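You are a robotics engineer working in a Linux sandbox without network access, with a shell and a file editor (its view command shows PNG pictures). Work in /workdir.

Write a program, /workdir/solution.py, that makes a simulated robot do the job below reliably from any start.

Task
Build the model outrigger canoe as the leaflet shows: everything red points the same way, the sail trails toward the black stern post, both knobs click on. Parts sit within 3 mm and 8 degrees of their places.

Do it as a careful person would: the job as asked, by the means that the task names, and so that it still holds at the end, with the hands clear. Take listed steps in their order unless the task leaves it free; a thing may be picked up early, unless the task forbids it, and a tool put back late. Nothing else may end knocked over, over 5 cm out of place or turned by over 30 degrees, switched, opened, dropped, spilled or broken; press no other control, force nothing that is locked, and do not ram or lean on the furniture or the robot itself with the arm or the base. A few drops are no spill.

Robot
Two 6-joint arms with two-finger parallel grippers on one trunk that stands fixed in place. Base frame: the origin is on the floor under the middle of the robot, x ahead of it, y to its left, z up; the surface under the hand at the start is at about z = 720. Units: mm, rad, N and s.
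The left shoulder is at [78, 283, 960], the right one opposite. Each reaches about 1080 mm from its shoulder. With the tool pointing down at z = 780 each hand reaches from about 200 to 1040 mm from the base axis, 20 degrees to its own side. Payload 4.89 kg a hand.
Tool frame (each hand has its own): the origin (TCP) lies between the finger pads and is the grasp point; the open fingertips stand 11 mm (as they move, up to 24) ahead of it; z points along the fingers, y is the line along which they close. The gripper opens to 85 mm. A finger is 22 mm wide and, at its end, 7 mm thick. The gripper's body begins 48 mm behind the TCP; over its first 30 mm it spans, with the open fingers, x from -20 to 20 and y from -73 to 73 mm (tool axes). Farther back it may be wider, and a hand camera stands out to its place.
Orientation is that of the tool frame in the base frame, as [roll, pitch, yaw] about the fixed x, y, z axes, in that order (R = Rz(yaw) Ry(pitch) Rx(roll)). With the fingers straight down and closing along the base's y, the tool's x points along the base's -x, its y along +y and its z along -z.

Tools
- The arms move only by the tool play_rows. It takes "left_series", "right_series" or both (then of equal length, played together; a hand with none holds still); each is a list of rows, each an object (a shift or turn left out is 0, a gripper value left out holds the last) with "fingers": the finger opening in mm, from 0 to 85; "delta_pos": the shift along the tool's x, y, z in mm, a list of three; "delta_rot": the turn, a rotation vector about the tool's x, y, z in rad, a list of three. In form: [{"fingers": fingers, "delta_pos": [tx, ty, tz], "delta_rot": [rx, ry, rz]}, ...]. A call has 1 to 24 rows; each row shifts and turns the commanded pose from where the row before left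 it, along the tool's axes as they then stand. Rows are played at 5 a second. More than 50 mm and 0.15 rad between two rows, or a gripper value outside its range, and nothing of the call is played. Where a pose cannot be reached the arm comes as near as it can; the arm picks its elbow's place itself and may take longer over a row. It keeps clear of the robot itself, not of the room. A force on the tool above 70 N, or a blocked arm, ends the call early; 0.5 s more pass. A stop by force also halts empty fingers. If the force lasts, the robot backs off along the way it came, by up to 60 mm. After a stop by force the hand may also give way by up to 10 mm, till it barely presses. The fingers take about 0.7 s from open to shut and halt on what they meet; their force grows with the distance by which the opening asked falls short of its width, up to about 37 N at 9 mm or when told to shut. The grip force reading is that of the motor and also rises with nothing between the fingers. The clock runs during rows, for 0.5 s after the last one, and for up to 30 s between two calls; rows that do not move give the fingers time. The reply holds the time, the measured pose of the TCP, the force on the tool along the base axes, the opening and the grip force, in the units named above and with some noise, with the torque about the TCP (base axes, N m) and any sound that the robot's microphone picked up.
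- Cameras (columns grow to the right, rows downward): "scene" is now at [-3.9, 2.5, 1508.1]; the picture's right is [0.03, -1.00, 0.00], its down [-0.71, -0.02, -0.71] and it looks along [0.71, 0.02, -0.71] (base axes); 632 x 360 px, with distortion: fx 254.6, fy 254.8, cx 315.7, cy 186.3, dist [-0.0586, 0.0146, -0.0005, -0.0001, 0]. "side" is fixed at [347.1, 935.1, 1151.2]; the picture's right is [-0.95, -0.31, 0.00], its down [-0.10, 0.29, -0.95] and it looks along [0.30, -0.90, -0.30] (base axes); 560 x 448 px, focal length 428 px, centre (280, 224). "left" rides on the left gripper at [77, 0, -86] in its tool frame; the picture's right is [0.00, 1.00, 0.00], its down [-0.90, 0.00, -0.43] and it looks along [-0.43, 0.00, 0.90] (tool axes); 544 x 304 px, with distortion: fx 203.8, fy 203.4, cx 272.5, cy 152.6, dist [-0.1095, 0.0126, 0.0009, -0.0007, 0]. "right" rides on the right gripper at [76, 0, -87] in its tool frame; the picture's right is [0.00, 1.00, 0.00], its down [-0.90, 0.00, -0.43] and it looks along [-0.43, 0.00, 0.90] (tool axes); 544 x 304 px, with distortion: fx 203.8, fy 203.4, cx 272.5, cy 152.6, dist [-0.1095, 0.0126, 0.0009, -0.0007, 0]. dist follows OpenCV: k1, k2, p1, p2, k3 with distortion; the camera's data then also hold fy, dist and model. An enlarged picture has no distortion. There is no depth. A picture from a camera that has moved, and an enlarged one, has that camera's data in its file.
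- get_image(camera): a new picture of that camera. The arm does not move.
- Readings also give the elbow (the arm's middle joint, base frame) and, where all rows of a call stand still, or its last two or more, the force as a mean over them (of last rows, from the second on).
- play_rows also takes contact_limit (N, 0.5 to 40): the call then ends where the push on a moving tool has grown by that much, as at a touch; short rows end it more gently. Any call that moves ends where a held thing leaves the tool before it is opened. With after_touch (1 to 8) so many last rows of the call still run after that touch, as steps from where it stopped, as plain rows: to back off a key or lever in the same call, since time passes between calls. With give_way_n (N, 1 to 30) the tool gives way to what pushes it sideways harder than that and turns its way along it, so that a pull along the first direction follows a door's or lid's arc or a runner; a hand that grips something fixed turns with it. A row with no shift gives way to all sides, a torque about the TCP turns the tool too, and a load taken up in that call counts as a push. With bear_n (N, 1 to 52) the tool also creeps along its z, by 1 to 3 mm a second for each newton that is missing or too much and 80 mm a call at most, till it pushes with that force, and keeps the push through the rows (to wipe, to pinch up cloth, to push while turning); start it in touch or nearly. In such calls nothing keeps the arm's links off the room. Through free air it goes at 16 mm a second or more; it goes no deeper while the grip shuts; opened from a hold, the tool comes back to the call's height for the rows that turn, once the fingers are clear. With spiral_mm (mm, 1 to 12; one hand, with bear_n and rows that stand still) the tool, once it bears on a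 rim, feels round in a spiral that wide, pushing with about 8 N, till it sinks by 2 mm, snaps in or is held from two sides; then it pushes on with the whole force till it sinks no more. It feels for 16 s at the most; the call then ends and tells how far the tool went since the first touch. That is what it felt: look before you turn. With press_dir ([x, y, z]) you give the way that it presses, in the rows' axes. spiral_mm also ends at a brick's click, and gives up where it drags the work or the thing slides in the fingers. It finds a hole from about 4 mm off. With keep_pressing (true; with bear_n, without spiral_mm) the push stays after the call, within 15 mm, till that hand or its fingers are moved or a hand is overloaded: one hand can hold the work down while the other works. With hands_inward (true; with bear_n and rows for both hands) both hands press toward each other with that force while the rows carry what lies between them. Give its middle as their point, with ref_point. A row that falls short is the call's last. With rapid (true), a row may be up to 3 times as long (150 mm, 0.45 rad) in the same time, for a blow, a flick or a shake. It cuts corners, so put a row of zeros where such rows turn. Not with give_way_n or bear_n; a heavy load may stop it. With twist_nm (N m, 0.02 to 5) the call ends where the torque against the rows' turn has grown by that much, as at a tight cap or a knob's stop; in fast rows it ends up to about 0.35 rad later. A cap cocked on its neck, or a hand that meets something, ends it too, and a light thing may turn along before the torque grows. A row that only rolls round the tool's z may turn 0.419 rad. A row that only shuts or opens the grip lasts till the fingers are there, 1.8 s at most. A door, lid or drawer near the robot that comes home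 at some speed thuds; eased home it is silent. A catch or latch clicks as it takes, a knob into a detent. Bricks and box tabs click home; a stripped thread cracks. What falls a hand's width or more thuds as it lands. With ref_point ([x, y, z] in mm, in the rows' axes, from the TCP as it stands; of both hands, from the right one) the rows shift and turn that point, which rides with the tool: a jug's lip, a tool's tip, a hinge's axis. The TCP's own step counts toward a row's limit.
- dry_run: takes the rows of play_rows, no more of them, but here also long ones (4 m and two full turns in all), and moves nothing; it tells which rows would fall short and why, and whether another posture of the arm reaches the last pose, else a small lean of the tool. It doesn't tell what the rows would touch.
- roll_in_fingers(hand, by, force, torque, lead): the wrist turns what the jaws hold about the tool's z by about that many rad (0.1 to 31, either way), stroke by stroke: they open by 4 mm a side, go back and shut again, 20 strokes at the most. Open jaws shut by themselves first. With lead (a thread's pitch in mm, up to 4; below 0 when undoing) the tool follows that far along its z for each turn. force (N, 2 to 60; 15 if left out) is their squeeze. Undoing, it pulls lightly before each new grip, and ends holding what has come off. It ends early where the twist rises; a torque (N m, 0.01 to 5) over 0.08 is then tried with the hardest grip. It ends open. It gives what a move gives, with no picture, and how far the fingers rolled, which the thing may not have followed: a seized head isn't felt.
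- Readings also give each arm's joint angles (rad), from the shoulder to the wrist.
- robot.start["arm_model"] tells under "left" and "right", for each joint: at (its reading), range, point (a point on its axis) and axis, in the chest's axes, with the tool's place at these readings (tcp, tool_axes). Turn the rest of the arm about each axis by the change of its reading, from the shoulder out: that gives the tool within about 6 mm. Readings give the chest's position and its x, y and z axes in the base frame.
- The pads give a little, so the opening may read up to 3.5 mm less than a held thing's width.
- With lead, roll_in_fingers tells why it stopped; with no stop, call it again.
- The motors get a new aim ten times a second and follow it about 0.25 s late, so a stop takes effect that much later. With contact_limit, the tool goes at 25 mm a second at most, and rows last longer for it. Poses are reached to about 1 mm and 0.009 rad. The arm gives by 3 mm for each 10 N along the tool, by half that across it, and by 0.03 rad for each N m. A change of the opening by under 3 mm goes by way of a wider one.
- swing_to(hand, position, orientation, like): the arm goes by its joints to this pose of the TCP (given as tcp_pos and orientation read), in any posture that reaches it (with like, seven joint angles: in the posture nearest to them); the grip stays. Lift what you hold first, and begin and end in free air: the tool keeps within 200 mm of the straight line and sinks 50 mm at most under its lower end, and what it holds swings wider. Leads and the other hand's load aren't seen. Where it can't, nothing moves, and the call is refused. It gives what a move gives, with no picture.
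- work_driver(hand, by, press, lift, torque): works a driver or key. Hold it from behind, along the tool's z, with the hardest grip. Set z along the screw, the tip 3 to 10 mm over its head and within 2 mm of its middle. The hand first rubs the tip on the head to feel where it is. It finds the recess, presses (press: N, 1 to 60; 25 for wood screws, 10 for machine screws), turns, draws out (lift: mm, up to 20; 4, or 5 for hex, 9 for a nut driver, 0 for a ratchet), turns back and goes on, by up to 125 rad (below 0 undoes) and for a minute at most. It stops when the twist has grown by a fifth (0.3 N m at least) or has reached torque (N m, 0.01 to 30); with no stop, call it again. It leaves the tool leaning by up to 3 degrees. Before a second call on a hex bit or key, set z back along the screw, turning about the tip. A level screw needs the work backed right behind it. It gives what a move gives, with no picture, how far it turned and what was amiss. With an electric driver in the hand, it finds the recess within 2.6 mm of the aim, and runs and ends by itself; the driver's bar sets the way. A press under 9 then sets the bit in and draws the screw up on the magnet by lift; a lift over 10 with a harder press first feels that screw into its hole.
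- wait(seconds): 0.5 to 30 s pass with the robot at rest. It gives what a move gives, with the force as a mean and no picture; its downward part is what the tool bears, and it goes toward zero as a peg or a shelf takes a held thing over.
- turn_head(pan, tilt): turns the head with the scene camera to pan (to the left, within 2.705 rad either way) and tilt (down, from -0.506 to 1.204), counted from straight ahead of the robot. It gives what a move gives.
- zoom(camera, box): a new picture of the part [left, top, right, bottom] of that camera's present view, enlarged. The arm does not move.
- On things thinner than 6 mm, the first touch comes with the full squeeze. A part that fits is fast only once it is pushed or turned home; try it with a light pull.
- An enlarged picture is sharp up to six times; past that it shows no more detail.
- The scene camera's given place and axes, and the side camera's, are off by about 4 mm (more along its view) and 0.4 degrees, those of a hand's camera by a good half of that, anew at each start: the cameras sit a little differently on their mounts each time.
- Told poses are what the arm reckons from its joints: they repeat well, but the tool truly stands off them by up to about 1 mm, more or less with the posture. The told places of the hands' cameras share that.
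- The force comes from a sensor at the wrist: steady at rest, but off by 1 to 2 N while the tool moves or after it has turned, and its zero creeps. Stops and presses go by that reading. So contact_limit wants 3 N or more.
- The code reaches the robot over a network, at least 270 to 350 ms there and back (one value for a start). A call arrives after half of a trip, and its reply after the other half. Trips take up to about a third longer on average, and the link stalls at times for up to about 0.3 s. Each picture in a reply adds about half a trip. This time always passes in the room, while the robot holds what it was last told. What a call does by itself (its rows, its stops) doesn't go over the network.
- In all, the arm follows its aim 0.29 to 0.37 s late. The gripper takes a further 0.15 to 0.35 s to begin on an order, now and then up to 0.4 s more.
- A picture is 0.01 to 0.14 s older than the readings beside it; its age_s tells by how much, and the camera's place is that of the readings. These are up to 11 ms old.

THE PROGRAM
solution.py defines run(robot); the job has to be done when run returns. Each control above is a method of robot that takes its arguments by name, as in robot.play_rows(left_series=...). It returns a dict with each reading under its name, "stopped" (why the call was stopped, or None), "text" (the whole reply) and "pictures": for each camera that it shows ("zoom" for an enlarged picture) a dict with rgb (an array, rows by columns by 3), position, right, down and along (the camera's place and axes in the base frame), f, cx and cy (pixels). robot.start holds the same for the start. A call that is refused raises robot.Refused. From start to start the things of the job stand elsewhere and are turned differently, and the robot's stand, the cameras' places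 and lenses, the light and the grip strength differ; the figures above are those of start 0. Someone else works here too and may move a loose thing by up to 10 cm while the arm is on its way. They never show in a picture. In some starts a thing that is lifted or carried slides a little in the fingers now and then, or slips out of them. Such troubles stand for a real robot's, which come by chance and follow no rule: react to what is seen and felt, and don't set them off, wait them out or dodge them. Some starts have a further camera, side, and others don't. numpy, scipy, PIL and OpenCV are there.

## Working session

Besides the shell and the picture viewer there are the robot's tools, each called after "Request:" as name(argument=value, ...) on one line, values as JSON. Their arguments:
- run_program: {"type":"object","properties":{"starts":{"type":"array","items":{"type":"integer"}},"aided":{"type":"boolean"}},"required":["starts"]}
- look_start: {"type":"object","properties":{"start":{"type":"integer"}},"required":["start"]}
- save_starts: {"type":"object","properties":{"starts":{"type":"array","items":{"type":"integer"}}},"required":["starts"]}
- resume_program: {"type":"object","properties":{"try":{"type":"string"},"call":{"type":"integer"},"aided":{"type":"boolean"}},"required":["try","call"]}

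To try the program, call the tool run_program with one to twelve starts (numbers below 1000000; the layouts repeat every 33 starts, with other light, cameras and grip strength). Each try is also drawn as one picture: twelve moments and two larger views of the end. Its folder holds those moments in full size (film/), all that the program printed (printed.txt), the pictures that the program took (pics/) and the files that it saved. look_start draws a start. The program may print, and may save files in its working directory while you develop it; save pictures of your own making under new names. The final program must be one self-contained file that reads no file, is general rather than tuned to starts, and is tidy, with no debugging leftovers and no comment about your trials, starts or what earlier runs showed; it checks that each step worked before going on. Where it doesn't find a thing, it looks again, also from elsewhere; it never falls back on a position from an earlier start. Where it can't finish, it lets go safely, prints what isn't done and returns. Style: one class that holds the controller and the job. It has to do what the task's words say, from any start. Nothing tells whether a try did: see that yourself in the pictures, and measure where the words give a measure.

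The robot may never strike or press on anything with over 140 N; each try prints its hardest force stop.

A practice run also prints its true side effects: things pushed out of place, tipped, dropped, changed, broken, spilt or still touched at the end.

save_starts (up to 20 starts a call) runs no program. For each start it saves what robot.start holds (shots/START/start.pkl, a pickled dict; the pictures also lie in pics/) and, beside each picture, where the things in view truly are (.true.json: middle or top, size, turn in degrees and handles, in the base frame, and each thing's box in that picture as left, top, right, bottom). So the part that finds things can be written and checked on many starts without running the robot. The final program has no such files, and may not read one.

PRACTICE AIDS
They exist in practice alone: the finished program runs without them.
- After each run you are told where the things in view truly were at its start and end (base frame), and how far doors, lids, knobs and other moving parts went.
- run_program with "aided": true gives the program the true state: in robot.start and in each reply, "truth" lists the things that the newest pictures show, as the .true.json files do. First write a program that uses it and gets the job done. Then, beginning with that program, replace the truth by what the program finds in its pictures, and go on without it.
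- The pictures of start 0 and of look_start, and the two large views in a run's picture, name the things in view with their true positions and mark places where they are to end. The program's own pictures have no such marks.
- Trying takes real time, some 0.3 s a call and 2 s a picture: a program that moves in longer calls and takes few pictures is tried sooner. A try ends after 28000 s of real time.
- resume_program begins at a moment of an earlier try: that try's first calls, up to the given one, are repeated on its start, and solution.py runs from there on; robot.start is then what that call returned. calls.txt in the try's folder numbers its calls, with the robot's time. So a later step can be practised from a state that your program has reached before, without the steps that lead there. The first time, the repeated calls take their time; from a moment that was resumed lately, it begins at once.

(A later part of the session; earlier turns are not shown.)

View /workdir/runs/022_start31/film.png

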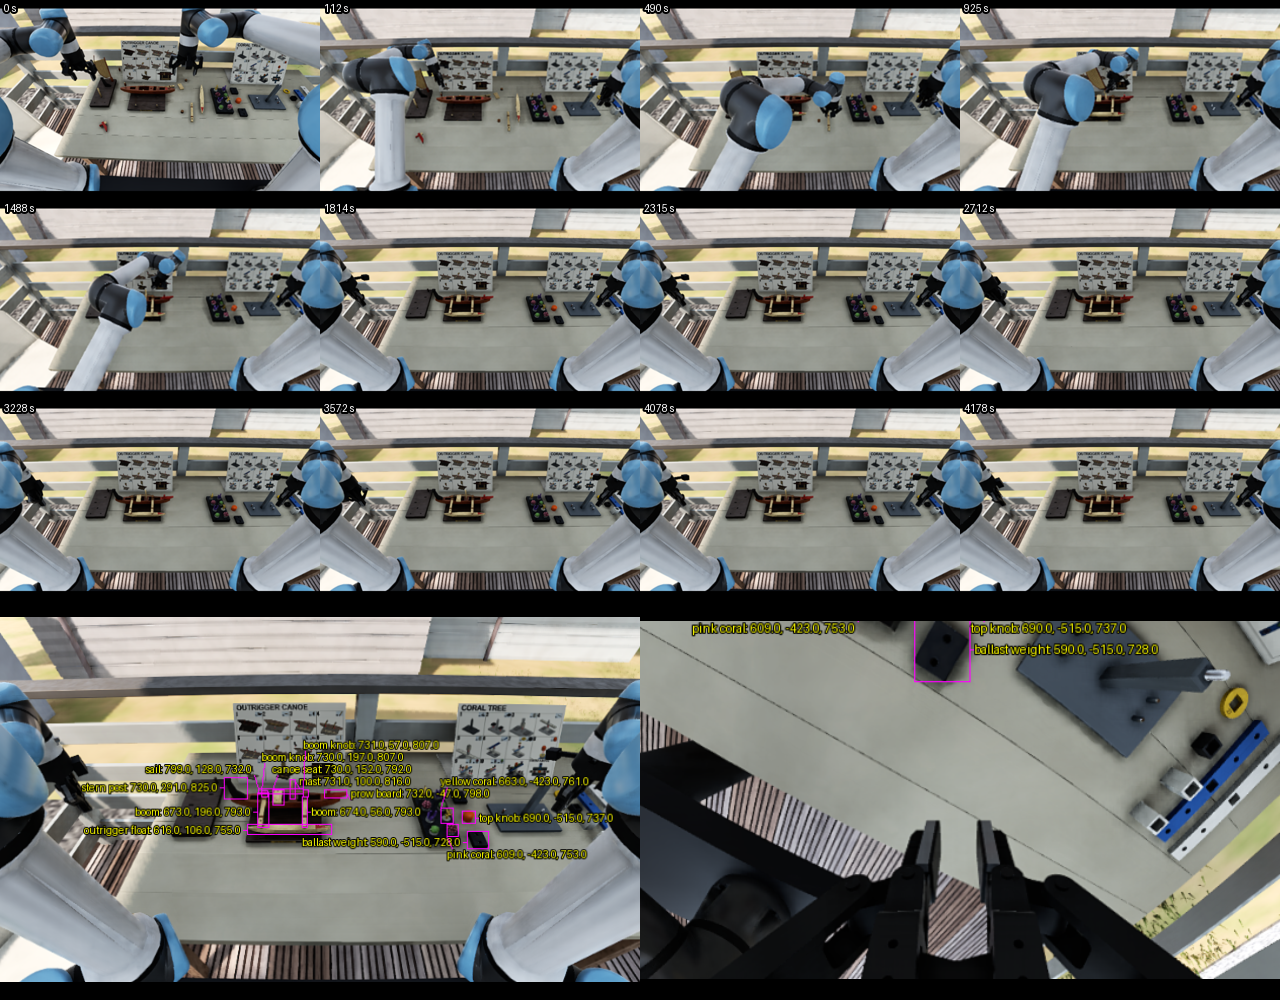

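```bash
cd /workdir && cat src/30_job.py | head -330
```

```text
    # ------------------------------------------------------------ planning

    def place_of(self, number):
        return self.fixtures["hull"] @ frame(STEPS[number][1])

    def awkwardness(self, hand, part, poses, grips, widths, rise, turn=0):
        """How awkward each grip is on the part at each of these poses, and the tool's pose for it.

        The hand must also be free to come and go along its fingers, and to rise with the part.
        A turn swings it about the vertical through its fingertips.
        """
        same = part.kind.same
        tools = np.array(poses)[:, None, None] @ (same @ grips[:, None] @ frame(Z * 20))
        tools[..., :3] = frame(turn=Z * turn) @ tools[..., :3]
        tools[..., 3] -= 20 * tools[..., 2]
        flat, openings = tools.reshape(-1, 4, 4), np.tile(np.repeat(widths, len(same)), len(poses))
        tilt = np.arccos(np.clip(-flat[:, 2, 2], -1, 1))
        gaps, strain = np.where(tilt < QUARTER + 0.05, ROOMY, -1.0), np.zeros(len(flat))
        bodies = self.bodies(part) + self.keep_out()
        for (back, up), width in product(((0, 0), (BACK_OFF, 0), (0, rise), (BACK_OFF / 2, 0), (0, rise / 2)),
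                                         set(widths)):
            live = np.flatnonzero((gaps > 0) & (openings == width))
            joints, good = joints_for(hand, frame(Z * up) @ flat[live] @ frame(-Z * back))
            gaps[live[~good]], live, joints = -1, live[good], joints[good]
            if len(live):
                margins = np.minimum(joints - JOINT_LOW, JOINT_HIGH - joints)
                strain[live] = np.maximum(strain[live], np.exp(-margins / 0.15).sum(1)
                                          + 0.03 * norm(joints - self.joints(hand), axis=1))
                centres, radii = self.arm_balls(hand, joints, hand_balls(opening_for(width)))
                low = (centres[..., 2] - radii).min(1) < self.table - 0.1
                gaps[live] = gap_to_bodies(centres, radii, bodies, np.where(low, -ROOMY, gaps[live]))
        costs = np.where(gaps > 0, tilt + tilt ** 2 + 3 * strain + 4 * np.exp(-abs(gaps) / 4), np.inf)
        costs = costs.reshape(tools.shape[:3])
        return costs.min(2), np.take_along_axis(tools, costs.argmin(2)[..., None, None, None], 2)[:, :, 0]

    def free_spots(self, without=None):
        """Spots on the table in front of the stand, the roomiest first."""
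        spots = apply(self.fixtures["hull"], list(product((0, -80, 80, -160, 160), (-270, -330), [0])))
        room = sum(gap_to_bodies(spots[:, None], [reach], self.bodies(without), np.full(len(spots), 99.0))
                   for reach in (30, 55, 80))
        return spots[np.argsort(-room, kind="stable")]

    def stages(self, part):
        """Poses in which a part could be set down on a free spot."""
        kind, balls = part.kind, part_balls(part.kind.name)
        poses = np.array([frame(spot, Z * turn) @ rest for spot in self.free_spots(part)[:3:2]
                          for rest in kind.rests for turn in headings(kind, rest, 8)])
        gaps = gap_to_bodies(carried(poses, balls), balls[:, 3] + 20, self.bodies(part), np.ones(len(poses)))
        return poses[gaps >= min(gaps.max(), 0)]

    def placing_costs(self, hand, part, number, poses):
        """How awkward it is to build a part in with each of its grips; a poor hold weighs heavily here."""
        grips, rise = grips_of(part.kind.name), part.kind.depth + HOVER
        costs = self.awkwardness(hand, part, [self.place_of(number)], poses, grips.widths, rise)[0][0]
        return costs + 1.5 * grips.demerits + grips.demerits ** 2

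    def best_stage(self, hand, part, number, poses, widths, costs):
        """Where, and with which of these grips, to set a part down so that it can be built in from there."""
        stages, grips = self.stages(part), grips_of(part.kind.name)
        onward = np.full(len(stages), 5.0 * DETOUR)
        for taker in SIDE:
            put = self.placing_costs(taker, part, number, grips.poses)
            best = cheapest(put, grips.widths)
            take = self.awkwardness(taker, part, stages, grips.poses[best], grips.widths[best], LIFT)[0]
            onward = np.minimum(onward, (take + put[best]).min(1))
        total, tools = self.awkwardness(hand, part, stages, poses, widths, LIFT)
        total += costs + onward[:, None]
        stage, index = np.unravel_index(total.argmin(), total.shape)
        return SimpleNamespace(cost=total.min(), index=index, pose=stages[stage], tool=tools[stage, index])

    def best_meeting(self, hand, part, number, poses, widths, costs):
        """Where, and with which of these grips, to offer a part to the other hand, and how that takes it."""
        taker, grips = OTHER[hand], grips_of(part.kind.name)
        put = np.where(grips.plain, 0, 1) + self.placing_costs(taker, part, number, grips.poses)
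        takes = cheapest(put, grips.widths)
        middle = apply(self.fixtures["hull"], (0, -270, 110 + np.ptp(corners_of(part.kind.shape)[:, 2]) / 2))
        meetings = np.array([frame(middle * (1, 0, 1), X * roll) @ turn @ frame(-middle_of(part.kind.shape))
                             for roll in (0, 0.39, 0.79, -0.39) for turn in SQUARE_TURNS])
        give, offers = self.awkwardness(hand, LONE, meetings, poses, widths, 0)
        take, reaches = self.awkwardness(taker, LONE, meetings, grips.poses[takes], grips.widths[takes], 0)
        gaps = np.zeros((len(poses), len(takes)))
        for (i, j), _ in np.ndenumerate(gaps):
            own, other = hand_balls(opening_for(widths[i])), hand_balls(opening_for(grips.widths[takes[j]]))
            gaps[i, j] = gap_to_balls(carried(poses[[i]], own), own[:, 3],
                                      apply(grips.poses[takes[j]], other[:, :3]), other[:, 3])[0]
        wrists = [SIDE[hand] * (tools[..., 1, 3] - TOOL_LENGTH * tools[..., 1, 2]) for tools in (offers, reaches)]
        total = ((give / 2 + costs)[:, :, None] + (take / 2 + put[takes])[:, None] + 12 * np.exp(-abs(gaps) / 8)
                 + np.where((gaps > 5) & (wrists[0][:, :, None] - wrists[1][:, None] > 200), 0, np.inf))
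        meeting, index, j = np.unravel_index(total.argmin(), total.shape)
        return SimpleNamespace(cost=total.min(), index=index, tool=offers[meeting, index],
                               grip=grips.poses[takes[j]], width=grips.widths[takes[j]])

    def takes(self, hand, part, skews):
        """For each grip on a lying part: its awkwardness, the tool's pose, the resulting grip and the span.

        With a skew (turn, lean, nod) the open fingers stand askew to the part, and straighten it as they shut.
        """
        grips, balls, options = grips_of(part.kind.name), part_balls(part.kind.name), []
        for turn, lean, nod in skews:
            spans = grips.widths / np.cos(turn) + 22 * np.tan(abs(turn)) + 8 * abs(lean)
            tips = grips.poses @ [frame(Z * (20 - abs(lean) * (width / 2 + 12) - abs(nod) * 11), Y * nod)
                                  for width in grips.widths]
            poses = tips @ frame(turn=X * lean) @ frame(Z * -20)
            (costs,), (tools,) = self.awkwardness(hand, part, [part.pose], poses, spans, LIFT, turn)
            if lean:
                swung = gap_to_bodies(carried(tools @ inv(poses), balls), balls[:, 3] - 6, self.bodies(part),
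                                      np.ones(len(tools)))
                good = (swung > 0) & (grips.widths < 40) & (grips.widths * abs(lean) < 5)
                good &= clears(part.kind.name, inv(part.pose) @ tools, spans)
                costs += np.where(good, DETOUR + 10 * abs(turn) + 20 * abs(lean), np.inf)
            options.append((costs, tools, tips @ frame(Z * -20), spans))
        best = np.argmin([option[0] for option in options], axis=0)
        return [np.array(column)[best, np.arange(len(best))] for column in zip(*options)]

    def routes(self, part, number):
        """Ways to pick a part up for a step, each with what is to be done with it next.

        Only if no plain way is good is it handed over, set down, or gripped askew.
        """
        grips, routes = grips_of(part.kind.name), []
        changes = ((None, None), (self.hand_over, self.best_meeting), (self.set_down, self.best_stage))
        for askew in (0, 0.5, 1, 1, 1, 1):
            skews = self.random.uniform(-askew, askew, (40 if askew else 1, 3)) * (0.6, 0.27, 0.09)
            takes = {hand: self.takes(hand, part, skews) for hand in SIDE}
            for change, planner in changes:
                for hand, (costs, tools, poses, spans) in takes.items():
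                    best = cheapest(costs + grips.demerits, grips.widths)
                    if not np.isfinite(costs[best[0]]):
                        continue
                    if change:
                        plan = planner(hand, part, number, poses[best], grips.widths[best],
                                       (costs + grips.demerits)[best])
                        index, cost = best[plan.index], plan.cost + DETOUR
                    else:
                        total = costs + self.placing_costs(hand, part, number, poses)
                        index, cost = total.argmin(), total.min()
                    if np.isfinite(cost):
                        routes.append(SimpleNamespace(
                            cost=cost, part=part, hand=hand, change=change, tool=tools[index], grip=poses[index],
                            width=grips.widths[index], opening=opening_for(spans[index])))
                if any(route.cost < DETOUR + (15 if change else 4) for route in routes):
                    return routes
            if routes and askew:
                break
        return routes

    # ------------------------------------------------------------ handling

    def candidates(self, name):
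        """The parts of a kind that are best seen, as many as are still to be built."""
        wanted = KINDS[name].count - sum(part.kind.name == name for part in self.built.values())
        return sorted((part for part in self.loose if part.kind.name == name), key=lambda part: -part.belief)[:wanted]

    def resolve_doubts(self, name):
        for part in self.candidates(name):
            if not part.plain or part.belief <= SURE:
                self.succeeds(self.examine, part.kind, centre_of(part), part)

    def find(self, name):
        """Makes sure of the parts of a kind, looking ever more thoroughly while one is missing."""
        suspicions, nooks = ([(self.examine, KINDS[name], place) for place in places] for places in (
            self.upset.get(name, ()), [apply(self.fixtures[fixture], spot) for fixture, spot in NOOKS]))
        self.resolve_doubts(name)
        for look in ((self.look_round,), *suspicions, (self.search, [name]), *nooks):
            if name in self.missing():
                self.succeeds(*look)
                self.resolve_doubts(name)
        if not self.candidates(name):
            raise RuntimeError(f"no {name} is to be seen")

    def line_up(self, route):
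        """Brings the hand before its part and looks; tells whether that still lies there within reach."""
        hand, part, before = route.hand, route.part, route.part.pose
        self.park(OTHER[hand])
        if abs(self.opening(hand) - route.opening) > 1.5:
            self.set_fingers(hand, route.opening)
        self.travel(hand, route.tool @ frame(-Z * BACK_OFF))
        around = apply(route.tool, ring(Z * 20, 40))
        self.observe(self.look(hand, np.r_[apply(before, corners_of(part.kind.shape)), around]), part)
        route.tool = part.pose @ inv(before) @ route.tool
        return (id(part) in map(id, self.loose) and norm(turn_of(inv(before) @ part.pose)) < 0.3
                and self.is_clear(hand, route.tool, route.opening, part, 1))

    def approach(self, number):
        """Chooses a part and a route for this step, and lines a hand up with it."""
        name = STEPS[number][0]
        for _ in range(6):
            self.find(name)
            parts = self.candidates(name)
            routes = [route for part in parts for route in self.routes(part, number)]
            if not routes:
                if name in self.upset:
                    self.drag(parts[0])
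                for part in parts:
                    part.plain = False
                self.upset[name] = [centre_of(parts[0])]
                continue
            route = min(routes, key=lambda route: route.cost + 20 * (route.part.belief <= SURE))
            if self.line_up(route):
                return route
            if all(norm(centre_of(part) - centre_of(route.part)) > 130 for part in self.candidates(name)):
                self.inspect(centre_of(route.part), 150)
        raise RuntimeError(f"no grip reaches the {name}")

    def drag(self, part):
        """Presses the shut fingers on a part that no grip reaches, and drags it toward more room."""
        marks = apply(part.pose, marks_of(part.kind.name)[0] + middle_of(part.kind.shape))
        pulls, shares = ring(LEVEL, 45), np.array([0, 0.15, 0.4, 0.7, 1])
        swept = (marks + shares[:, None, None, None] * pulls[:, None]).reshape(-1, 1, 3)
        tight, wide = (gap_to_bodies(swept, [radius], self.bodies(part), np.full(len(swept), 99.0))
                       .reshape(len(shares), len(pulls), -1) for radius in (0, 40))
        merits = (wide[-1].mean(1) - (tight < -1).sum((0, 2)) - pulls[:, 0] / 8
                  + self.random.uniform(0, 6, len(pulls)))
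        tools = np.array([axes_frame(mark + Z * 5, self.random.normal(size=3), self.random.normal(-Z, 0.3))
                          for mark in np.repeat(marks, 25, 0)]) @ frame(-Z * fingertip(0))
        lever = np.repeat(norm(marks - marks.mean(0), axis=1), 25)
        for pull, hand in product(pulls[np.argsort(-merits)[:4]], sorted(SIDE, reverse=bool(marks[0, 1] < 0))):
            costs = self.awkwardness(hand, LONE, [frame(pull * share) for share in shares], tools,
                                     np.full(len(tools), -10), LIFT)[0].mean(0) + lever / 20
            if np.isfinite(costs.min()):
                tool = tools[costs.argmin()]
                self.park(OTHER[hand])
                self.set_fingers(hand, 0)
                self.travel(hand, tool @ frame(-Z * BACK_OFF))
                self.feel(hand, tool, 4, 4) or self.feel(hand, frame(Z * -9) @ tool, 1, 4)
                self.feel(hand, frame(pull - Z) @ self.aim[hand], 3, 7)
                self.glide(hand, self.aim[hand] @ frame(-Z * BACK_OFF), 8)
                return self.forget(part)

    def is_clear(self, hand, tool, opening, without, slack):
        """Whether the hand reaches a pose and fits there, give or take some slack."""
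        balls = hand_balls(opening)
        tools = np.array([tool @ frame(-Z * back) for back in (0, BACK_OFF / 2)])
        joints = joints_for(hand, tools)[0]
        return (np.minimum(joints - JOINT_LOW, JOINT_HIGH - joints).min() > -0.12 and gap_to_bodies(
            carried(tools, balls), balls[:, 3], self.bodies(without), np.ones(2)).min() > -slack)

    def is_firm(self, hold):
        return -4 < self.opening(hold.hand) - hold.width < 2.5

    def holding(self):
        """Makes sure that the part still sits between the fingers."""
        held = self.held
        if self.opening(held.hand) < max(held.width - SQUEEZE, 0) + 1.5:
            self.held = None
        if not self.is_firm(held):
            raise RuntimeError(f"the {held.kind.name} has slipped")

    def grasp(self, hand, kind, tool, grip, width):
        """Moves in along the fingers and shuts them; gives the hold if the part is between them."""
        self.trail.append(tool[:3, 3])
        self.glide(hand, tool @ frame(-Z * (BACK_OFF - 8)))
        if not self.feel(hand, tool, 4, 8):
            opening = self.opening(hand)
            self.set_fingers(hand, max(width - SQUEEZE, 0))
            miss = inv(tool) @ self.tool(hand)
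            hold = SimpleNamespace(hand=hand, kind=kind, width=width,
                                   grip=grip @ frame(miss[:3, 3] * (1, 0, 1), turn_of(miss) * Y))
            if self.is_firm(hold):
                return hold
            self.set_fingers(hand, min(opening, 85))
        self.glide(hand, tool @ frame(-Z * BACK_OFF), 8)
        raise RuntimeError(f"the fingers did not get hold of the {kind.name}")

    def pick(self, route):
        self.forget(route.part)
        self.held = self.grasp(route.hand, route.part.kind, route.tool, route.grip, route.width)
        if self.feel(route.hand, frame(Z * 22) @ route.tool, 5, 9):
            self.release()
            raise RuntimeError(f"the {route.part.kind.name} does not come free")
        self.glide(route.hand, frame(Z * LIFT) @ route.tool)
        self.holding()

    def held_pose(self):
        return self.tool(self.held.hand) @ inv(self.held.grip)

    def measure_grip(self, views):
        """Finds how the part sits between the fingers; it takes clear signs to believe in a slide or a spin."""
        held, tool, pose = self.held, self.tool(self.held.hand), self.held_pose()
        pinch = apply(tool, Z * (fingertip(held.width) - 5))
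        seen_from = axes_frame(pinch, tool[:3, 1], pinch - views[0].pose[:3, 3])
        upright = frame(pinch - pose[:3, 3]) @ pose
        depth = 1 if len(views) == 1 else 3
        guesses = (((0.9, 0.3, 0.3 * depth, 0.006 * depth, 0.012 * depth, 0.01 * depth), seen_from),
                   ((3.5, 0.5, 1.2 * depth, 0.02, 0.12, 0.06), seen_from),
                   ((0.6, 0.6, 0.6, 0.01, 0.01, 0.15), upright))
        fits = [self.fit(views, held.kind.shape, pose, spread, self.bodies(), pivot) for spread, pivot in guesses]
        benefit = 0.03 if held.kind.name == "boom" else 0.14 / depth
        found = max(fits, key=lambda found: found.support + benefit * (found is fits[0]))
        if found.support > 0.25:
            held.grip = inv(found.pose) @ tool
        return found

    def release(self, next_hold=None):
        hand, width = self.held.hand, self.held.width
        self.set_fingers(hand, min(max(opening_for(width) - 2, self.opening(hand) + 5), 85))
        self.held = next_hold
        self.glide(hand, self.aim[hand] @ frame(-Z * BACK_OFF), 8)

    def lay_aside(self):
        """Lowers whatever is between the fingers to a free spot, however it hangs, and lets go."""
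        hand, tool = self.held.hand, self.tool(self.held.hand)
        corners = apply(self.held_pose(), corners_of(self.held.kind.shape))
        tool = frame(self.free_spots()[0] - (*corners[:, :2].mean(0), corners[:, 2].min())) @ tool
        self.travel(hand, frame(Z * 60) @ tool)
        self.feel(hand, frame(Z * -20) @ tool, 2, 4)
        self.release()

    def set_down(self, number):
        """Lays the held part on the table, if possible so that the next grip for its step will be easy."""
        held = self.held
        stage = self.best_stage(held.hand, held, number, held.grip[None], [held.width], 0)
        if not (np.isfinite(stage.cost) and self.is_firm(held)):
            return self.lay_aside()
        self.travel(held.hand, frame(Z * LIFT) @ stage.tool)
        self.holding()
        self.feel(held.hand, frame(Z * -1) @ stage.tool, 2, 4)
        self.loose.append(sighting(held.kind, stage.pose))
        self.release()

    def hand_over(self, number):
        """Passes the held part to the other hand, in a grip that can build it in."""
        held, taker = self.held, OTHER[self.held.hand]
        meeting = self.best_meeting(held.hand, held, number, held.grip[None], [held.width], 0)
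        if not np.isfinite(meeting.cost):
            raise RuntimeError(f"the {held.kind.name} cannot be handed over")
        self.travel(held.hand, meeting.tool)
        self.set_fingers(taker, opening_for(meeting.width))
        self.travel(taker, self.held_pose() @ meeting.grip @ frame(-Z * BACK_OFF))
```

```bash
cd /workdir && cat src/30_job.py | tail -n +331
```

```text
        self.holding()
        corners = apply(self.held_pose(), corners_of(held.kind.shape))
        self.measure_grip([self.look(hand, corners, 1.4) for hand in (taker, held.hand)])
        hold = self.grasp(taker, held.kind, self.held_pose() @ meeting.grip, meeting.grip, meeting.width)
        self.release(hold)
        self.park(held.hand)

    def view_joint(self, hand, number, pose):
        """A view of a step's place and of its part, which is at this pose."""
        corners, place = corners_of(SHAPES[STEPS[number][0]]), self.place_of(number)
        near = self.tool(hand)[:3, 3]
        points = near + np.clip(np.r_[apply(pose, corners), apply(place, corners)] - near, -95, 95)
        return self.look(hand, np.r_[points, ring(place[:3, 3], 45)], 1.2)

    def fit_canoe(self, view, number, spread, pivot):
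        """Where this view shows the hull and what is built on it to be, leaving out one step's part."""
        hull = self.fixtures["hull"]
        canoe = HULL + [solid(piece.colour, apply(inv(hull) @ part.pose, piece.points))
                        for step, part in self.built.items() if step != number for piece in part.kind.shape]
        others = [(part.kind.shape, part.pose) for step, part in self.built.items() if step == number]
        others += [(self.held.kind.shape, self.held_pose())] if self.held else []
        return self.fit([view], canoe, hull, spread, others, pivot)

    def view_canoe(self):
        """The head's view of the canoe, with the camera's place corrected by how it shows the hull."""
        hull = self.fixtures["hull"]
        view = self.look("scene", apply(hull, [(-200, -130, 10), (200, -130, 10), (0, 0, 340)]), 1.0)
        middle = apply(hull, middle_of(HULL))
        sight = axes_frame(middle, Y, middle - view.pose[:3, 3])
        for play in (3, 1):
            found = self.fit_canoe(view, None, (play, play, 4 * play, 1e-3, 1e-3, 0.003), sight)
            view.pose = hull @ inv(found.pose) @ view.pose
        self.last = found
        return view

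    def measure_place(self, view, number):
        """Where this view shows a step's place to be; it takes clear signs to believe that the stand has slid."""
        pivot = frame(self.place_of(number)[:3, 3])
        stayed, slid = (self.fit_canoe(view, number, (play, play, 0.5, 1e-4, 1e-4, 0.004 * play), pivot)
                        for play in (1, 6))
        found = slid if slid.support > stayed.support + 0.08 else stayed
        self.last = found
        if found.support < 0.3:
            raise RuntimeError("the canoe is not where it was")
        self.move_fixture("hull", axes_frame((*found.pose[:2, 3], self.table), found.pose[:3, 1], Z))
        return found.pose @ frame(STEPS[number][1])

    def measure_joint(self, number):
        """Measures the held part and its place; gives the hand's view and the place.

        The sail's place leans with the mast, and the head's camera adds a view across the hand's.
        """
        views = [self.view_joint(self.held.hand, number, self.held_pose())]
        place = self.measure_place(views[0], number)
        if self.held.kind.name == "sail":
            hull, mast = place @ inv(frame(STEPS[number][1])), self.built[number - 1]
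            views.append(self.view_canoe())
            foot = hull @ frame(STEPS[number - 1][1])
            leaning = self.fit(views, mast.kind.shape, foot, (0.2, 0.2, 0.1, 0.015, 0.015, 1e-3),
                               self.bodies(mast) + [(SHAPES["sail"], self.held_pose())], foot)
            self.trace_mast(leaning, foot)
            if leaning.support < 0.2:
                raise RuntimeError("the mast is not in its place")
            place = frame(apply(leaning.pose - foot, Z * MAST_LENGTH)) @ place
        self.measure_grip(views)
        return views[0], place

    @staticmethod
    def is_home(view, pose, place):
        """Whether a part is at its place, allowing for how poorly a view tells distance."""
        miss, ray = (pose - place)[:3, 3], unit((place - view.pose)[:3, 3])
        return norm(np.cross(miss, ray)) < 1.9 and abs(miss @ ray) < 5 and norm(turn_of(inv(place) @ pose)) < 0.09

    @staticmethod
    def next_try(home, misses):
        """The sideways shift from home that is likeliest to go in, given where it did not."""
        offsets = np.array(list(product(np.arange(-4.5, 4.6, 0.3), np.arange(-3, 3.1, 0.3))))
        chance = np.exp(-norm(offsets / (0.8, 0.5), axis=1))
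        shifts = offsets @ axes_frame((0, 0, 0), home[:3, 1], -Z)[:3, :2].T
        for miss in misses:
            chance[norm(shifts[:, :2] + (home - miss)[:2, 3], axis=1) < 1] *= 0.05
        return shifts[((cdist(shifts, shifts) < 0.85) @ chance).argmax()]

    def peck(self, number):
        """Lowers the held part, lifting and shifting it a little each time that it meets a rim.

        It is pushed only so hard that it does not slide in the fingers.
        """
        held, hand, kind, misses = self.held, self.held.hand, self.held.kind, []
        limit = float(np.clip(0.24 * self.state[hand + "_gripper_force"], 4, 10))
        while len(misses) < 12:
            self.holding()
            grip = held.grip
            view, place = self.measure_joint(number)
            self.trace_peck(place)
            if norm(apply(held.grip - grip, [LEVEL, Z * -15]), axis=1).max() > 1.2:
                misses = [miss @ inv(grip) @ held.grip for miss in misses]
            if misses:
                if self.has_snapped() or self.is_seated(view, place, lenient=len(misses) > 2):
                    return
                self.lift_off(view, place)
            home = place @ held.grip
            home = frame(self.next_try(home, misses)) @ home
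            above = frame(Z * (kind.depth + 3.5)) @ home
            if not self.is_clear(hand, above, held.width, None, 3):
                raise RuntimeError(f"the {kind.name} has turned too far in the fingers")
            self.glide(hand, above, 5)
            if norm((self.aim[hand] - above)[:2, 3]) > 0.3:
                self.glide(hand, above)
            if not self.feel(hand, frame(Z * -8) @ home, 0.6 + limit / 10, limit):
                self.glide(hand, frame(Z * (self.tool(hand) - home)[2, 3]) @ home)
            misses.append(self.tool(hand))
        raise RuntimeError(f"the {kind.name} does not go home")

    def is_seated(self, view, place, lenient):
        """Whether the held part is so far home that it will slide the rest of the way by itself."""
        kind = self.held.kind
        spare = max(kind.depth - 12, 0) / 3
        proud = SNAP if kind.name == "knob" else kind.depth / 3.5 if lenient else spare
        return any(self.is_home(view, self.held_pose(), frame(Z * height) @ place)
                   for height in np.linspace(-spare, proud, 7))

    def lift_off(self, view, place):
        """Lifts the held part off a rim, whose height tells how far from the camera the part really is."""
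        held, hand, kind, pose = self.held, self.held.hand, self.held.kind, self.held_pose()
        sunk, ray = kind.depth - (pose - place)[2, 3], unit((view.pose - pose)[:3, 3])
        if kind.name not in ("float", "boom", "seat") and -10 < sunk < 2 + 5 * ray[2]:
            held.grip = inv(frame(min(2 * ray[2], 0.9) * (sunk - 0.7) * ray) @ pose) @ self.tool(hand)
        if self.feel(hand, frame(Z * (4 + max(sunk, 0))) @ self.aim[hand], 3, 7):
            self.loose.append(sighting(kind, self.held_pose()))
            self.release()
            raise RuntimeError(f"the {kind.name} is jammed")

    def has_snapped(self):
        return self.heard.rfind("snap") > self.heard.rfind("pop")

    def click_on(self, hand, number):
        """Presses on a knob with the lowest point of the shut fingers until it snaps."""
        tool, top = self.aim[hand], apply(self.place_of(number), Z * 17)
        tip = (-np.clip(30 * tool[2, 0], -8, 8), 0, fingertip(0))
        press = frame(top - apply(tool, tip)) @ tool
        self.set_fingers(hand, 0)
        for force in (18, 30):
            if not self.has_snapped():
                self.glide(hand, frame(Z * 7) @ press)
                self.feel(hand, frame(Z * -0.7 * force) @ press, 2, force)
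        self.glide(hand, frame(Z * 10) @ press)
        self.glide(hand, tool)
        self.set_fingers(hand, 27)
        if not self.has_snapped():
            raise RuntimeError("the knob does not click on")

    def insert(self, number):
        held, hand, kind = self.held, self.held.hand, self.held.kind
        costs, tools = self.awkwardness(hand, held, [self.place_of(number)], held.grip[None], [held.width],
                                        kind.depth + HOVER)
        turn = inv(self.place_of(number)) @ tools[0, 0] @ inv(held.grip)
        if not np.isfinite(costs[0, 0]):
            raise RuntimeError(f"the {kind.name} cannot be put in with this grip")
        self.travel(hand, frame(Z * (kind.depth + HOVER)) @ tools[0, 0])
        self.holding()
        self.feel(hand, frame(Z * (kind.depth + 10)) @ tools[0, 0], 5, 8)
        held.grip = grip = turn @ held.grip
        self.heard = ""
        self.peck(number)
        self.built[number] = sighting(kind, self.place_of(number) @ (SAG if kind.name == "sail" else np.eye(4)))
        self.release()
        if kind.name == "knob" and not self.has_snapped():
            self.click_on(hand, number)
        felt_home = kind.name != "sail" and norm((held.grip - grip)[:3, 3]) < 3
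        self.verify(number, self.view_joint(hand, number, self.built[number].pose), 1 if felt_home else 2)

    def is_built(self, view, number):
        """Whether this view shows the step's part in its place; None if that place is hidden."""
        part, place = self.built[number], self.measure_place(view, number)
        place = place @ inv(self.place_of(number)) @ part.pose
        found = self.check(view, part.kind.shape, place, (1, 1, 1, 0.02, 0.02, 0.03), self.bodies(part), place)
        self.trace_verify(view, number, found, place)
        return None if found.seen < 0.35 else found.belief > 0.3 and self.is_home(view, found.pose, place)

    def verify(self, number, view, needed):
        """Checks that so many of up to three views show a part in its place; if not, it counts as loose again."""
        part, views, verdicts = self.built[number], [view], [self.is_built(view, number)]
        corners = apply(part.pose, corners_of(part.kind.shape))
        while verdicts.count(True) < needed and len(views) < 3:
            hand = self.peer(centre_of(part), 130 + 0.7 * np.ptp(corners, axis=0).max(), part, views)
            views.append(self.look(hand, np.r_[corners + 35, corners - 35], 1.0))
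            verdicts.append(self.is_built(views[-1], number))
        if verdicts.count(True) < needed and False in verdicts:
            del self.built[number]
            fits = [self.fit(views, part.kind.shape, pose, (4, 4, 6, 0.07, 0.07, 0.15), self.bodies(), pose)
                    for pose in part.pose @ spins(16 if part.kind.name == "sail" else 1)]
            found = max(fits, key=lambda found: found.support)
            if found.support > 0.4:
                self.loose.append(sighting(part.kind, found.pose))
            raise RuntimeError(f"the {part.kind.name} is not in its place")

    def review(self):
        """Checks everything built so far, and takes off again what stands over a part that has gone astray."""
        for hand in SIDE:
            self.park(hand)
        view = self.view_canoe()
        for number in sorted(self.built):
            if not self.succeeds(self.verify, number, view, 1):
                self.suspect(number)
        for number in sorted(self.built, reverse=True):
            if any(carrier not in self.built for carrier in CARRIERS.get(number, ())):
                part = self.built.pop(number)
                self.loose.append(part)
                route = min(self.routes(part, number), key=lambda route: route.cost, default=None)
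                if route and self.line_up(route):
                    self.pick(route)
                    self.set_down(number)

    # ------------------------------------------------------------ the job

    def prepare(self):
        self.look_round()
        for hand in SIDE:
            self.calibrate(hand)
        self.park("left")
        self.measure_table("right")
        self.measure_hull()
        self.search(self.missing())

    def build(self, number):
        """Fetches the part of a step, changes the grip on it if need be, and builds it in."""
        self.trail = []
        if self.held:
            self.lay_aside()
        while not self.held:
            if len(self.trail) > 4:
                raise RuntimeError(f"no grip on the {STEPS[number][0]} will do")
            route = self.approach(number)
            self.pick(route)
            if route.change:
                route.change(number)
        self.insert(number)

    def suspect(self, number):
        """Notes where the part of a step that went wrong may have fallen."""
        name, places = STEPS[number][0], []
        for place in (*self.trail[::-1], self.place_of(number)[:3, 3]):
            if all(norm((place - other)[:2]) > 70 for other in places):
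                places.append(np.r_[place[:2], self.table + 25])
        if self.trail or name not in self.upset:
            self.upset[name] = places

    def recover(self, number):
        """Frees the hands after a step went wrong, and looks where things have got to."""
        if self.held:
            self.trail.append(self.held_pose()[:3, 3])
        self.suspect(number)
        if number in self.built and STEPS[number][0] == "knob" and not self.has_snapped():
            self.loose.append(self.built.pop(number))
        if self.held:
            self.succeeds(self.park, OTHER[self.held.hand])
            self.feel(self.held.hand, frame(Z * 40) @ self.aim[self.held.hand], 5, 9)
        for hand in SIDE:
            self.succeeds(self.park, hand)
        self.look_round()
        if self.held:
            self.succeeds(self.holding)
        if self.held:
            self.set_down(step_of(self.held.kind.name))
        if self.built:
            self.succeeds(self.find, STEPS[number][0])
            self.review()

    def succeeds(self, action, *arguments):
        """Tries something, and reports a mishap instead of passing it on."""
        try:
            action(*arguments)
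        except (RuntimeError, self.robot.Refused) as trouble:
            print(trouble)
            self.trace_trouble(trouble)
            return False
        return True

    def next_step(self):
        return min(set(range(len(STEPS))) - set(self.built), default=None)

    def attempt(self, number):
        """Does a step, or clears up after it. All is checked before the knobs lock it, and at the end."""
        if not self.succeeds(self.build, number):
            self.succeeds(self.recover, number)
        elif self.next_step() in (step_of("knob"), None):
            self.succeeds(self.review)

    def let_go(self):
        """Lowers what is held straight down until it rests on something, and opens the fingers."""
        hand = self.held.hand
        self.feel(hand, frame(Z * (self.table - self.aim[hand][2, 3])) @ self.aim[hand], 3, 4)
        self.release()

    def work(self):
        ready = any(self.succeeds(self.prepare) for _ in range(3))
        tried = []
        while ready and (number := self.next_step()) is not None and tried.count(number) < TRIES:
            tried.append(number)
            self.attempt(number)
        for action in (self.lay_aside, self.let_go):
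            if self.held:
                self.succeeds(action)
        for hand in 2 * list(SIDE):
            self.succeeds(self.park, hand)
        left = ", ".join(name for number, (name, _) in enumerate(STEPS) if number not in self.built)
        print(f"not built in: {left}" if left else "the canoe is built")


def run(robot):
    CanoeBuilder(robot).work()
```

```bash
cd /workdir && cat src/00_head.py | head -300
```

```text
"""Builds the model outrigger canoe with two arms, in the order of the leaflet.

Colour proposes where the parts lie; fitting the edges of their shapes to the pictures confirms
and measures them. A planner picks grips that reach and keep clear of everything seen, and sets
a part down or hands it over where one grip will not do. Each part is measured in the fingers,
lined up over its pegs or hole, lowered by feel and looked at afterwards.

Units are mm, rad and N. A pose is a 4 x 4 matrix, in the base frame unless said otherwise.
"""

from functools import lru_cache
from itertools import combinations_with_replacement, product
from types import SimpleNamespace

import cv2
import numpy as np
from numpy.linalg import inv, norm
from scipy import ndimage
from scipy.sparse.csgraph import dijkstra
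from scipy.spatial import ConvexHull
from scipy.spatial.distance import cdist
from scipy.spatial.transform import Rotation

X, Y, Z = np.eye(3)
SIDE = {"left": 1, "right": -1}
OTHER = {"left": "right", "right": "left"}


# ---------------------------------------------------------------- geometry

def unit(vector):
    return vector / np.maximum(norm(vector, axis=-1, keepdims=True), 1e-9)


def ramp(value, low, high):
    return np.clip((value - low) / (high - low), 0, 1)


def frame(shift=(0, 0, 0), turn=(0, 0, 0)):
    pose = np.eye(4)
    pose[:3, :3] = cv2.Rodrigues(np.array(turn, float))[0]
    pose[:3, 3] = shift
    return pose


def axes_frame(origin, y, z):
    """The pose with this z axis whose y axis comes nearest to y."""
    pose = frame(origin)
    x = unit(np.cross(y, z))
    pose[:3, :3] = np.c_[x, np.cross(unit(z), x), unit(z)]
    return pose


def apply(pose, points):
    return np.asarray(points, float) @ pose[:3, :3].T + pose[:3, 3]


def turn_of(pose):
    return Rotation.from_matrix(pose[:3, :3]).as_rotvec()


def spins(count):
    return [frame(turn=Z * 2 * np.pi * k / count) for k in range(count)]


def ring(centre, radius):
    return np.array([centre + radius * spin[:3, 0] for spin in spins(12)])


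def solid(colour, points):
    """A convex piece of a shape, with its face planes and its edges."""
    points = np.array(points, float)
    hull = ConvexHull(points)
    planes, face = np.unique(hull.equations.round(5), axis=0, return_inverse=True)
    face = face.ravel()
    links = np.array([(corners[k - 1], corners[k - 2], face[i], face[near[k]])
                      for i, (corners, near) in enumerate(zip(hull.simplices, hull.neighbors))
                      for k in range(3) if face[i] < face[near[k]]])
    bend = (planes[links[:, 2], :3] * planes[links[:, 3], :3]).sum(1)
    return SimpleNamespace(colour=colour, points=points[hull.vertices], planes=planes,
                           edges=points[links[:, :2]], faces=links[:, 2:], sharp=bend < 0.55,
                           low=points.min(0), high=points.max(0))


def box(colour, xs, ys, zs):
    return solid(colour, list(product(xs, ys, zs)))


def rounded_box(colour, middle, halves, radius):
    corner = np.array(halves) - radius + radius * unit(np.array(list(product((0.0, 1.0), repeat=3))))
    return solid(colour, np.concatenate([middle + corner * signs for signs in product((1, -1), repeat=3)]))


def plate(colour, outline, ys):
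    return solid(colour, [(x, y, z) for x, z in outline for y in ys])


def lathe(colour, profile, x=0, y=0):
    angles = np.arange(20) * np.pi / 10
    return solid(colour, [(x + r * np.cos(a), y + r * np.sin(a), z)
                          for r, z in profile for a in angles])


def peg(x, y, z, radius, height):
    shoulder = z + height - np.sign(height) * 0.6 * radius
    return lathe(PALE, [(radius, z), (radius, shoulder), (0.68 * radius, z + height)], x, y)


def hole(x, y, zs, radius):
    return lathe(BLACK, [(radius, zs[0] - 0.03), (radius, zs[1] + 0.03)], x, y)


def recess(xs, ys, z):
    return box(BLACK, xs, ys, (z - 3, z + 0.03))


def boat(colour, deck, stations):
    """A hull, the same fore and aft, from (x, half beam, keel height) at its stations."""
    return solid(colour, [(fore * x, side * beam * share, keel + (deck - keel) * level)
                          for x, beam, keel in stations for fore in (1, -1) for side in (1, -1)
                          for share, level in ((1, 1), (0.97, 0.5), (0.7, 0))])


def spar(start, end, radius):
    across = np.cross(unit(np.array([end[0] - start[0], 0.0, end[1] - start[1]])), Y)
    return solid(BROWN, [np.array([x, 0, z]) + radius * (across * np.cos(a) + Y * np.sin(a))
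                         for x, z in (start, end) for a in np.arange(12) * np.pi / 6])


def tenon(colour):
    return solid(colour, [*product((-8, 8), (-3, 3), (0, -10.6)),
                          *product((-6.9, 6.9), (-1.9, 1.9), [-12])])


def corners_of(shape):
    return np.concatenate([piece.points for piece in shape])


def middle_of(shape):
    corners = corners_of(shape)
    return (corners.min(0) + corners.max(0)) / 2


def fingertip(width):
    """How far the fingertips stand ahead of the TCP at this opening."""
    return np.sqrt(57.5 ** 2 - (width / 2 - 5.6) ** 2) - 33.0


@lru_cache(maxsize=None)
def finger_shape(width):
    """The two pads, followed by a generous outline of the links that carry them."""
    tip, half = fingertip(width), width / 2
    arc = [(side * (6 + 5 * np.cos(a)), tip - 5 + 5 * np.sin(a))
           for a in np.linspace(0, np.pi / 2, 6) for side in (1, -1)]
    outline = arc + [(11, tip - 37), (-11, tip - 37)]
    shape = [plate(PAD, outline, (side * (half + 0.1), side * (half + 6.7))) for side in (1, -1)]
    for side in (1, -1):
        links = [(half, tip - 36), (half + 33, tip - 42), (72, -80), (4, -80), (half, tip - 50)]
        shape += [box(UNSEEN, (-8, 8), (side * (half + 6), side * (half + 16)), (tip - 40, tip - 14)),
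                  solid(UNSEEN, [(x, side * y, z) for y, z in links for x in (-21, 21)])]
    return shape + [box(UNSEEN, (-21, 21), (-40, 40), (-80, -47)),
                    box(UNSEEN, (-42, 42), (-42, 42), (-300, -80))]


# ---------------------------------------------------------------- the kit

TABLE, PALE, RED, BROWN, DARK, BLACK, PAD, PAPER, UNSEEN = range(9)
# Lightness, yellowness and redness of each of these, counted from the table's.
TINT = np.array([(0, 0, 0), (0.2, 0.38, 0.13), (-0.7, 0.6, 1.4), (-1.2, 0.5, 0.55), (-1.3, -0.12, 0.1),
                 (-2.4, -0.1, 0), (-1.6, -0.15, 0), (0.1, -0.1, 0), (0, 0, 0)])
# How far a pale, red, brown or dark pixel (rows) speaks for a surface of these colours (columns).
LOOKS_LIKE = np.array([(1, 0, 0.2, 0), (0.2, 1, 0.7, 0), (0.3, 0.7, 1, 0), (0, 0, 0, 1)])

# The canoe's frame: x toward the bow, y away from the float, z up from the table.
DECK, CHOCK, FLOAT_Y, BOOM_X, SLOT_X, MAST_X, SEAT_X = 68, 24, -115, 70, 150, 26, -26
MAST_FOOT, MAST_LENGTH, SAIL_FOOT = 44, 105, 117
HULL = [
    boat(BROWN, DECK, [(0, 26, 21), (60, 25.1, 21), (120, 19.9, 23), (164, 11.1, 33), (190, 3.5, 50)]),
    box(DARK, (-125, 125), (-145, 45), (0, 12)),
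    solid(RED, [(x, y, z) for x, y in ((125.5, -16), (125.5, 16), (137.5, 0)) for z in (DECK - 1, DECK + 0.1)]),
    recess((-59, 11), (-19, 19), DECK), recess((41, 59), (-19, 19), DECK),
    hole(MAST_X, 0, (DECK - 3, DECK), 5.25),
    *[piece for end in (1, -1) for piece in (
        recess((end * 83, end * 121), (-12, 12), DECK),
        recess((end * SLOT_X - 8.3, end * SLOT_X + 8.3), (-3.3, 3.3), DECK),
        box(DARK, (end * BOOM_X - 8, end * BOOM_X + 8), (FLOAT_Y - 11, FLOAT_Y + 11), (9, CHOCK)),
        peg(end * BOOM_X, 0, DECK, 3, 21), peg(end * BOOM_X, FLOAT_Y, CHOCK, 3, 8),
        peg(SEAT_X, end * 22.5, DECK, 2, 11))]]
BLOCK = [box(DARK, (-65, 65), (-135, 135), (0, 22)), recess((-38.5, -21.5), (-8.6, -1.4), 22),
         hole(-35, -110, (19, 22), 3.7), hole(35, -110, (19, 22), 3.7),
         hole(0, -60, (19, 22), 5.6), peg(40, 110, 22, 4.6, 30)]
IN_BLOCK = [("mast", frame((0, -60, 5))), ("stern post", frame((30, 50, 22))),
            ("sail", frame((40, 110, 22), Y * -0.035)), ("prow board", frame((-30, -5, 22))),
            ("strut", frame((-35, -110, 33))), ("strut", frame((35, -110, 33)))]
LEAN = frame(turn=X * -0.474)
LEAFLET = [plate(PAPER, [(-210, 0), (210, 0), (210, 2), (-210, 2)], (3, 193)),
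           *[solid(colour, apply(LEAN, list(product(*spans)))) for colour, *spans in (
               (PAPER, (-210, 210), (0, 3), (0, 297)), (BLACK, (92, 164), (-0.1, 2), (14, 76)),
               *[(DARK, (-201, 201), (-0.1, 2), (z - 0.5, z + 0.5)) for z in (9, 94, 179, 264)],
               *[(DARK, (x - 0.5, x + 0.5), (-0.1, 2), (94, 264)) for x in (-201, -100, 0, 100, 201)])]]
RACK = [box(BLACK, (-55, 55), (-110, 110), (0, 24))]
FIXTURES = {"hull": HULL, "block": BLOCK, "leaflet": LEAFLET, "rack": RACK}
CLEAR_FIT = {"hull": 0.4, "block": 0.5, "leaflet": 0.35, "rack": 0.6}
BESIDE = {"block": ((-410, -210), (-240, 120)), "leaflet": ((-120, 90), (130, 180)),
          "rack": ((440, -130), (610, 40))}
# Places where a fallen part may lean against something.
NOOKS = [*[("hull", (x, y, 25)) for x, y in product((-130, 130), (20, -120))],
         *[("block", (0, y, 25)) for y in (-80, 80)], *[("leaflet", (x, -20, 25)) for x in (-110, 110)]]
WORK_AREA = np.array([(-478, -430), (560, 352)])
# Room that is left to the railing behind the table and to the kit that the rack belongs to.
KEEP_OUT = {"hull": [box(UNSEEN, (-900, 1400), (385, 600), (0, 450))],
            "rack": [box(UNSEEN, (-50, 170), (-105, 105), (0, 75)),
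                     box(UNSEEN, (85, 180), (-140, 140), (0, 30)),
                     box(UNSEEN, (175, 800), (-140, 440), (0, 210)),
                     box(UNSEEN, (80, 800), (150, 440), (0, 270))]}

SAIL_CURVE = [(-8, 24), (-44, 34), (-74, 70), (-86, 122), (-81, 178), (-65, 228)]
SHAPES = {
    "float": [boat(PALE, 22, [(0, 12.6, 0), (40, 12.2, 0), (80, 10, 0), (110, 6.2, 3), (135, 2, 11)]),
              solid(RED, [(x, y, z) for x, y in ((85, -8.8), (85, 8.8), (130, 0)) for z in (21, 22.1)]),
              hole(-90, 0, (0, 22), 3.25), hole(50, 0, (0, 22), 3.25)],
    "strut": [lathe(BROWN, [(7.15, -11), (7.15, 11)]),
              peg(0, 0, 10, 3, 13), peg(0, 0, -10, 3, -13)],
    "boom": [box(PALE, (-7, 7), (-77.5, 77.5), (-5, 5)),
             *[piece for end in (1, -1) for piece in (
                 box(BROWN, (-7.1, 7.1), (end * 35.8, end * 44.8), (-5.1, 5.1)),
                 hole(0, end * 57.5, (-5, 5), 3.4))]],
    "knob": [lathe(BROWN, [(9.5, 0), (9.5, 14.5), (8, 15.8), (2, 17)]), hole(0, 0, (0, 3), 3.3)],
    "seat": [box(PALE, (-15, 15), (-31, 31), (-4.5, 4.5)),
             hole(0, -22.5, (-4.5, 4.5), 2.6), hole(0, 22.5, (-4.5, 4.5), 2.6)],
    "stern post": [plate(BLACK, [(-30, 0), (12.5, 0), (14, 10), (-12, 30), (-36, 30)], (-5.3, 5.3)),
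                   plate(BLACK, [(-36, 30), (-12, 30), (-26, 75), (-40, 75)], (-4.8, 4.8)),
                   rounded_box(BLACK, (-33, 0, 80), (11, 7, 6), 3), tenon(PALE)],
    "prow board": [plate(RED, [(-14, 0), (36, 0), (62, 14), (62, 18), (-14, 13)], (-6, 6)),
                   lathe(RED, [(5.2, 12), (5.7, 16), (4.8, 22)]),
                   lathe(RED, [(4.8, 22), (6.3, 27), (6.3, 31), (5, 33)]), tenon(PALE)],
    "mast": [lathe(PALE, [(3.8, 0), (5.1, 2.3), (5.1, 102.7), (3.8, 105)])],
    "sail": [lathe(BROWN, [(9, 0), (9, 33), (6.5, 38.5)]), spar((0, 38), (0, 210), 3.3),
             *[spar(a, b, 2.2) for a, b in zip(SAIL_CURVE, SAIL_CURVE[1:])],
             plate(PALE, [(0, 41), *SAIL_CURVE[1:5], (0, 200)], (-0.5, 0.5))],
}


def kind_of(name, count, same, rests, floor, depth, holds):
    """A kind of part.

    same: the turns that leave it as it is; rests: the turns in which it can lie on a table;
    floor: the height on it that fingers must stay above when it is in place; depth: how far it
    slides home; holds: (closing axis, width, middle, half sizes, demerit) of faces to grip.
    """
    shape, resting = SHAPES[name], []
    for turn in rests:
        pose = frame(turn=turn) @ frame(-middle_of(shape))
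        resting.append(frame(-Z * apply(pose, corners_of(shape))[:, 2].min()) @ pose)
    return SimpleNamespace(name=name, count=count, shape=shape, same=np.array(same), rests=resting,
                           usual=1 if name in ("float", "boom", "seat", "knob") else 2,
                           floor=floor, depth=depth, holds=holds)


def sighting(kind, pose, belief=0.7, plain=False):
    """A part that is thought to lie at a pose; unless that is plain, it is examined before it is gripped."""
    return SimpleNamespace(kind=kind, pose=pose, belief=belief, plain=plain)


def centre_of(part):
    return apply(part.pose, middle_of(part.kind.shape))


LEVEL, QUARTER, HALF = np.zeros(3), np.pi / 2, np.pi
EITHER_END = [spin @ frame(turn=turn) for turn in (LEVEL, X * HALF) for spin in spins(24)]
SQUARE_TURNS = np.array([frame(turn=turn) @ spin for spin in spins(4) for turn in (
    LEVEL, X * HALF, X * QUARTER, X * -QUARTER, Y * QUARTER, Y * -QUARTER)])
KINDS = {kind.name: kind for kind in (
    kind_of("float", 1, spins(1), [LEVEL, X * 1.5, X * -1.5, X * HALF], 0, 8,
            [(Y, width, (x, 0, 16), (11, 6), demerit) for x, width, demerit in (
                (-10, 25, 0), (-50, 24, 0.7), (40, 24, 0.7), (-85, 20, 2.5), (85, 20, 2.5),
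                (-112, 14, 4.5), (112, 14, 4.5))]
            + [(Z, 22, (x, 0, 11), (11, 8), demerit) for x, demerit in ((-10, 0.5), (-80, 3), (80, 3))]),
    kind_of("strut", 2, EITHER_END, [LEVEL, Y * QUARTER], -11, 12,
            [(Y, 15, (0, 0, 0), (2, 10), 0), (Z, 46, (0, 0, 0), (2, 2), 2)]),
    kind_of("boom", 2, spins(2), [LEVEL, Y * QUARTER], -5, 21,
            [(X, 14, (0, y, 0), (11, 5), abs(y) / 40) for y in (0, -24, 24, -60, 60)]
            + [(Z, 10, (0, 0, 0), (7, 11), 0.5)]),
    kind_of("knob", 2, spins(24), [LEVEL, Y * QUARTER, X * HALF], 0, 11,
            [(Y, 19, (0, 0, 7), (2, 6.5), 0), (Z, 17, (0, 0, 8.5), (5, 5), 2)]),
    kind_of("seat", 1, spins(2), [LEVEL, Y * QUARTER], -4.5, 11,
            [(X, 30, (0, y, 0), (11, 4.5), abs(y) / 20) for y in (0, -19, 19)]
            + [(Y, 62, (0, 0, 0), (11, 4.5), 0.3), (Z, 9, (0, 0, 0), (15, 11), 1)]),
    kind_of("stern post", 1, spins(1), [X * QUARTER, X * -QUARTER, Y * -1.39, Y * 2.03], 0, 12,
            [(Y, 14, (-33, 0, 80), (10, 5), 0.2), (Y, 12, (-10, 0, 12), (14, 10), 0),
             (X, 22, (-33, 0, 80), (6, 5), 1), (unit(X + Z / 5), 22.5, (-26.5, 0, 42), (8, 4.8), 3)]),
    kind_of("prow board", 1, spins(1), [X * QUARTER, X * -QUARTER, Y * 0.39, (3.12, 0, -0.4)], 0, 12,
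            [(Y, 12, (20, 0, 8), (11, 7), 0.3), (Y, 12.5, (-3, 0, 7), (10, 6), 0),
             (Z, 17, (28, 0, 8), (10, 6), 1.2), (X, 76, (24, 0, 12), (6, 6), 4),
             (X, 12.5, (0, 0, 29), (2, 3), 6)]),
    kind_of("mast", 1, [frame(Z * 52.5) @ turn @ frame(Z * -52.5) for turn in EITHER_END],
            [Y * QUARTER], 40, DECK - MAST_FOOT,
            [(Y, 10, (0, 0, 90), (2, 12), 0), (Y, 10, (0, 0, 55), (2, 12), 0.5)]),
    kind_of("sail", 1, spins(1), [X * 1.6, X * -1.6], 0, MAST_FOOT + MAST_LENGTH - SAIL_FOOT,
            [(unit(Y + X * aslant), 18, (0, 0, 18), (4, 14), abs(aslant) / 5)
```

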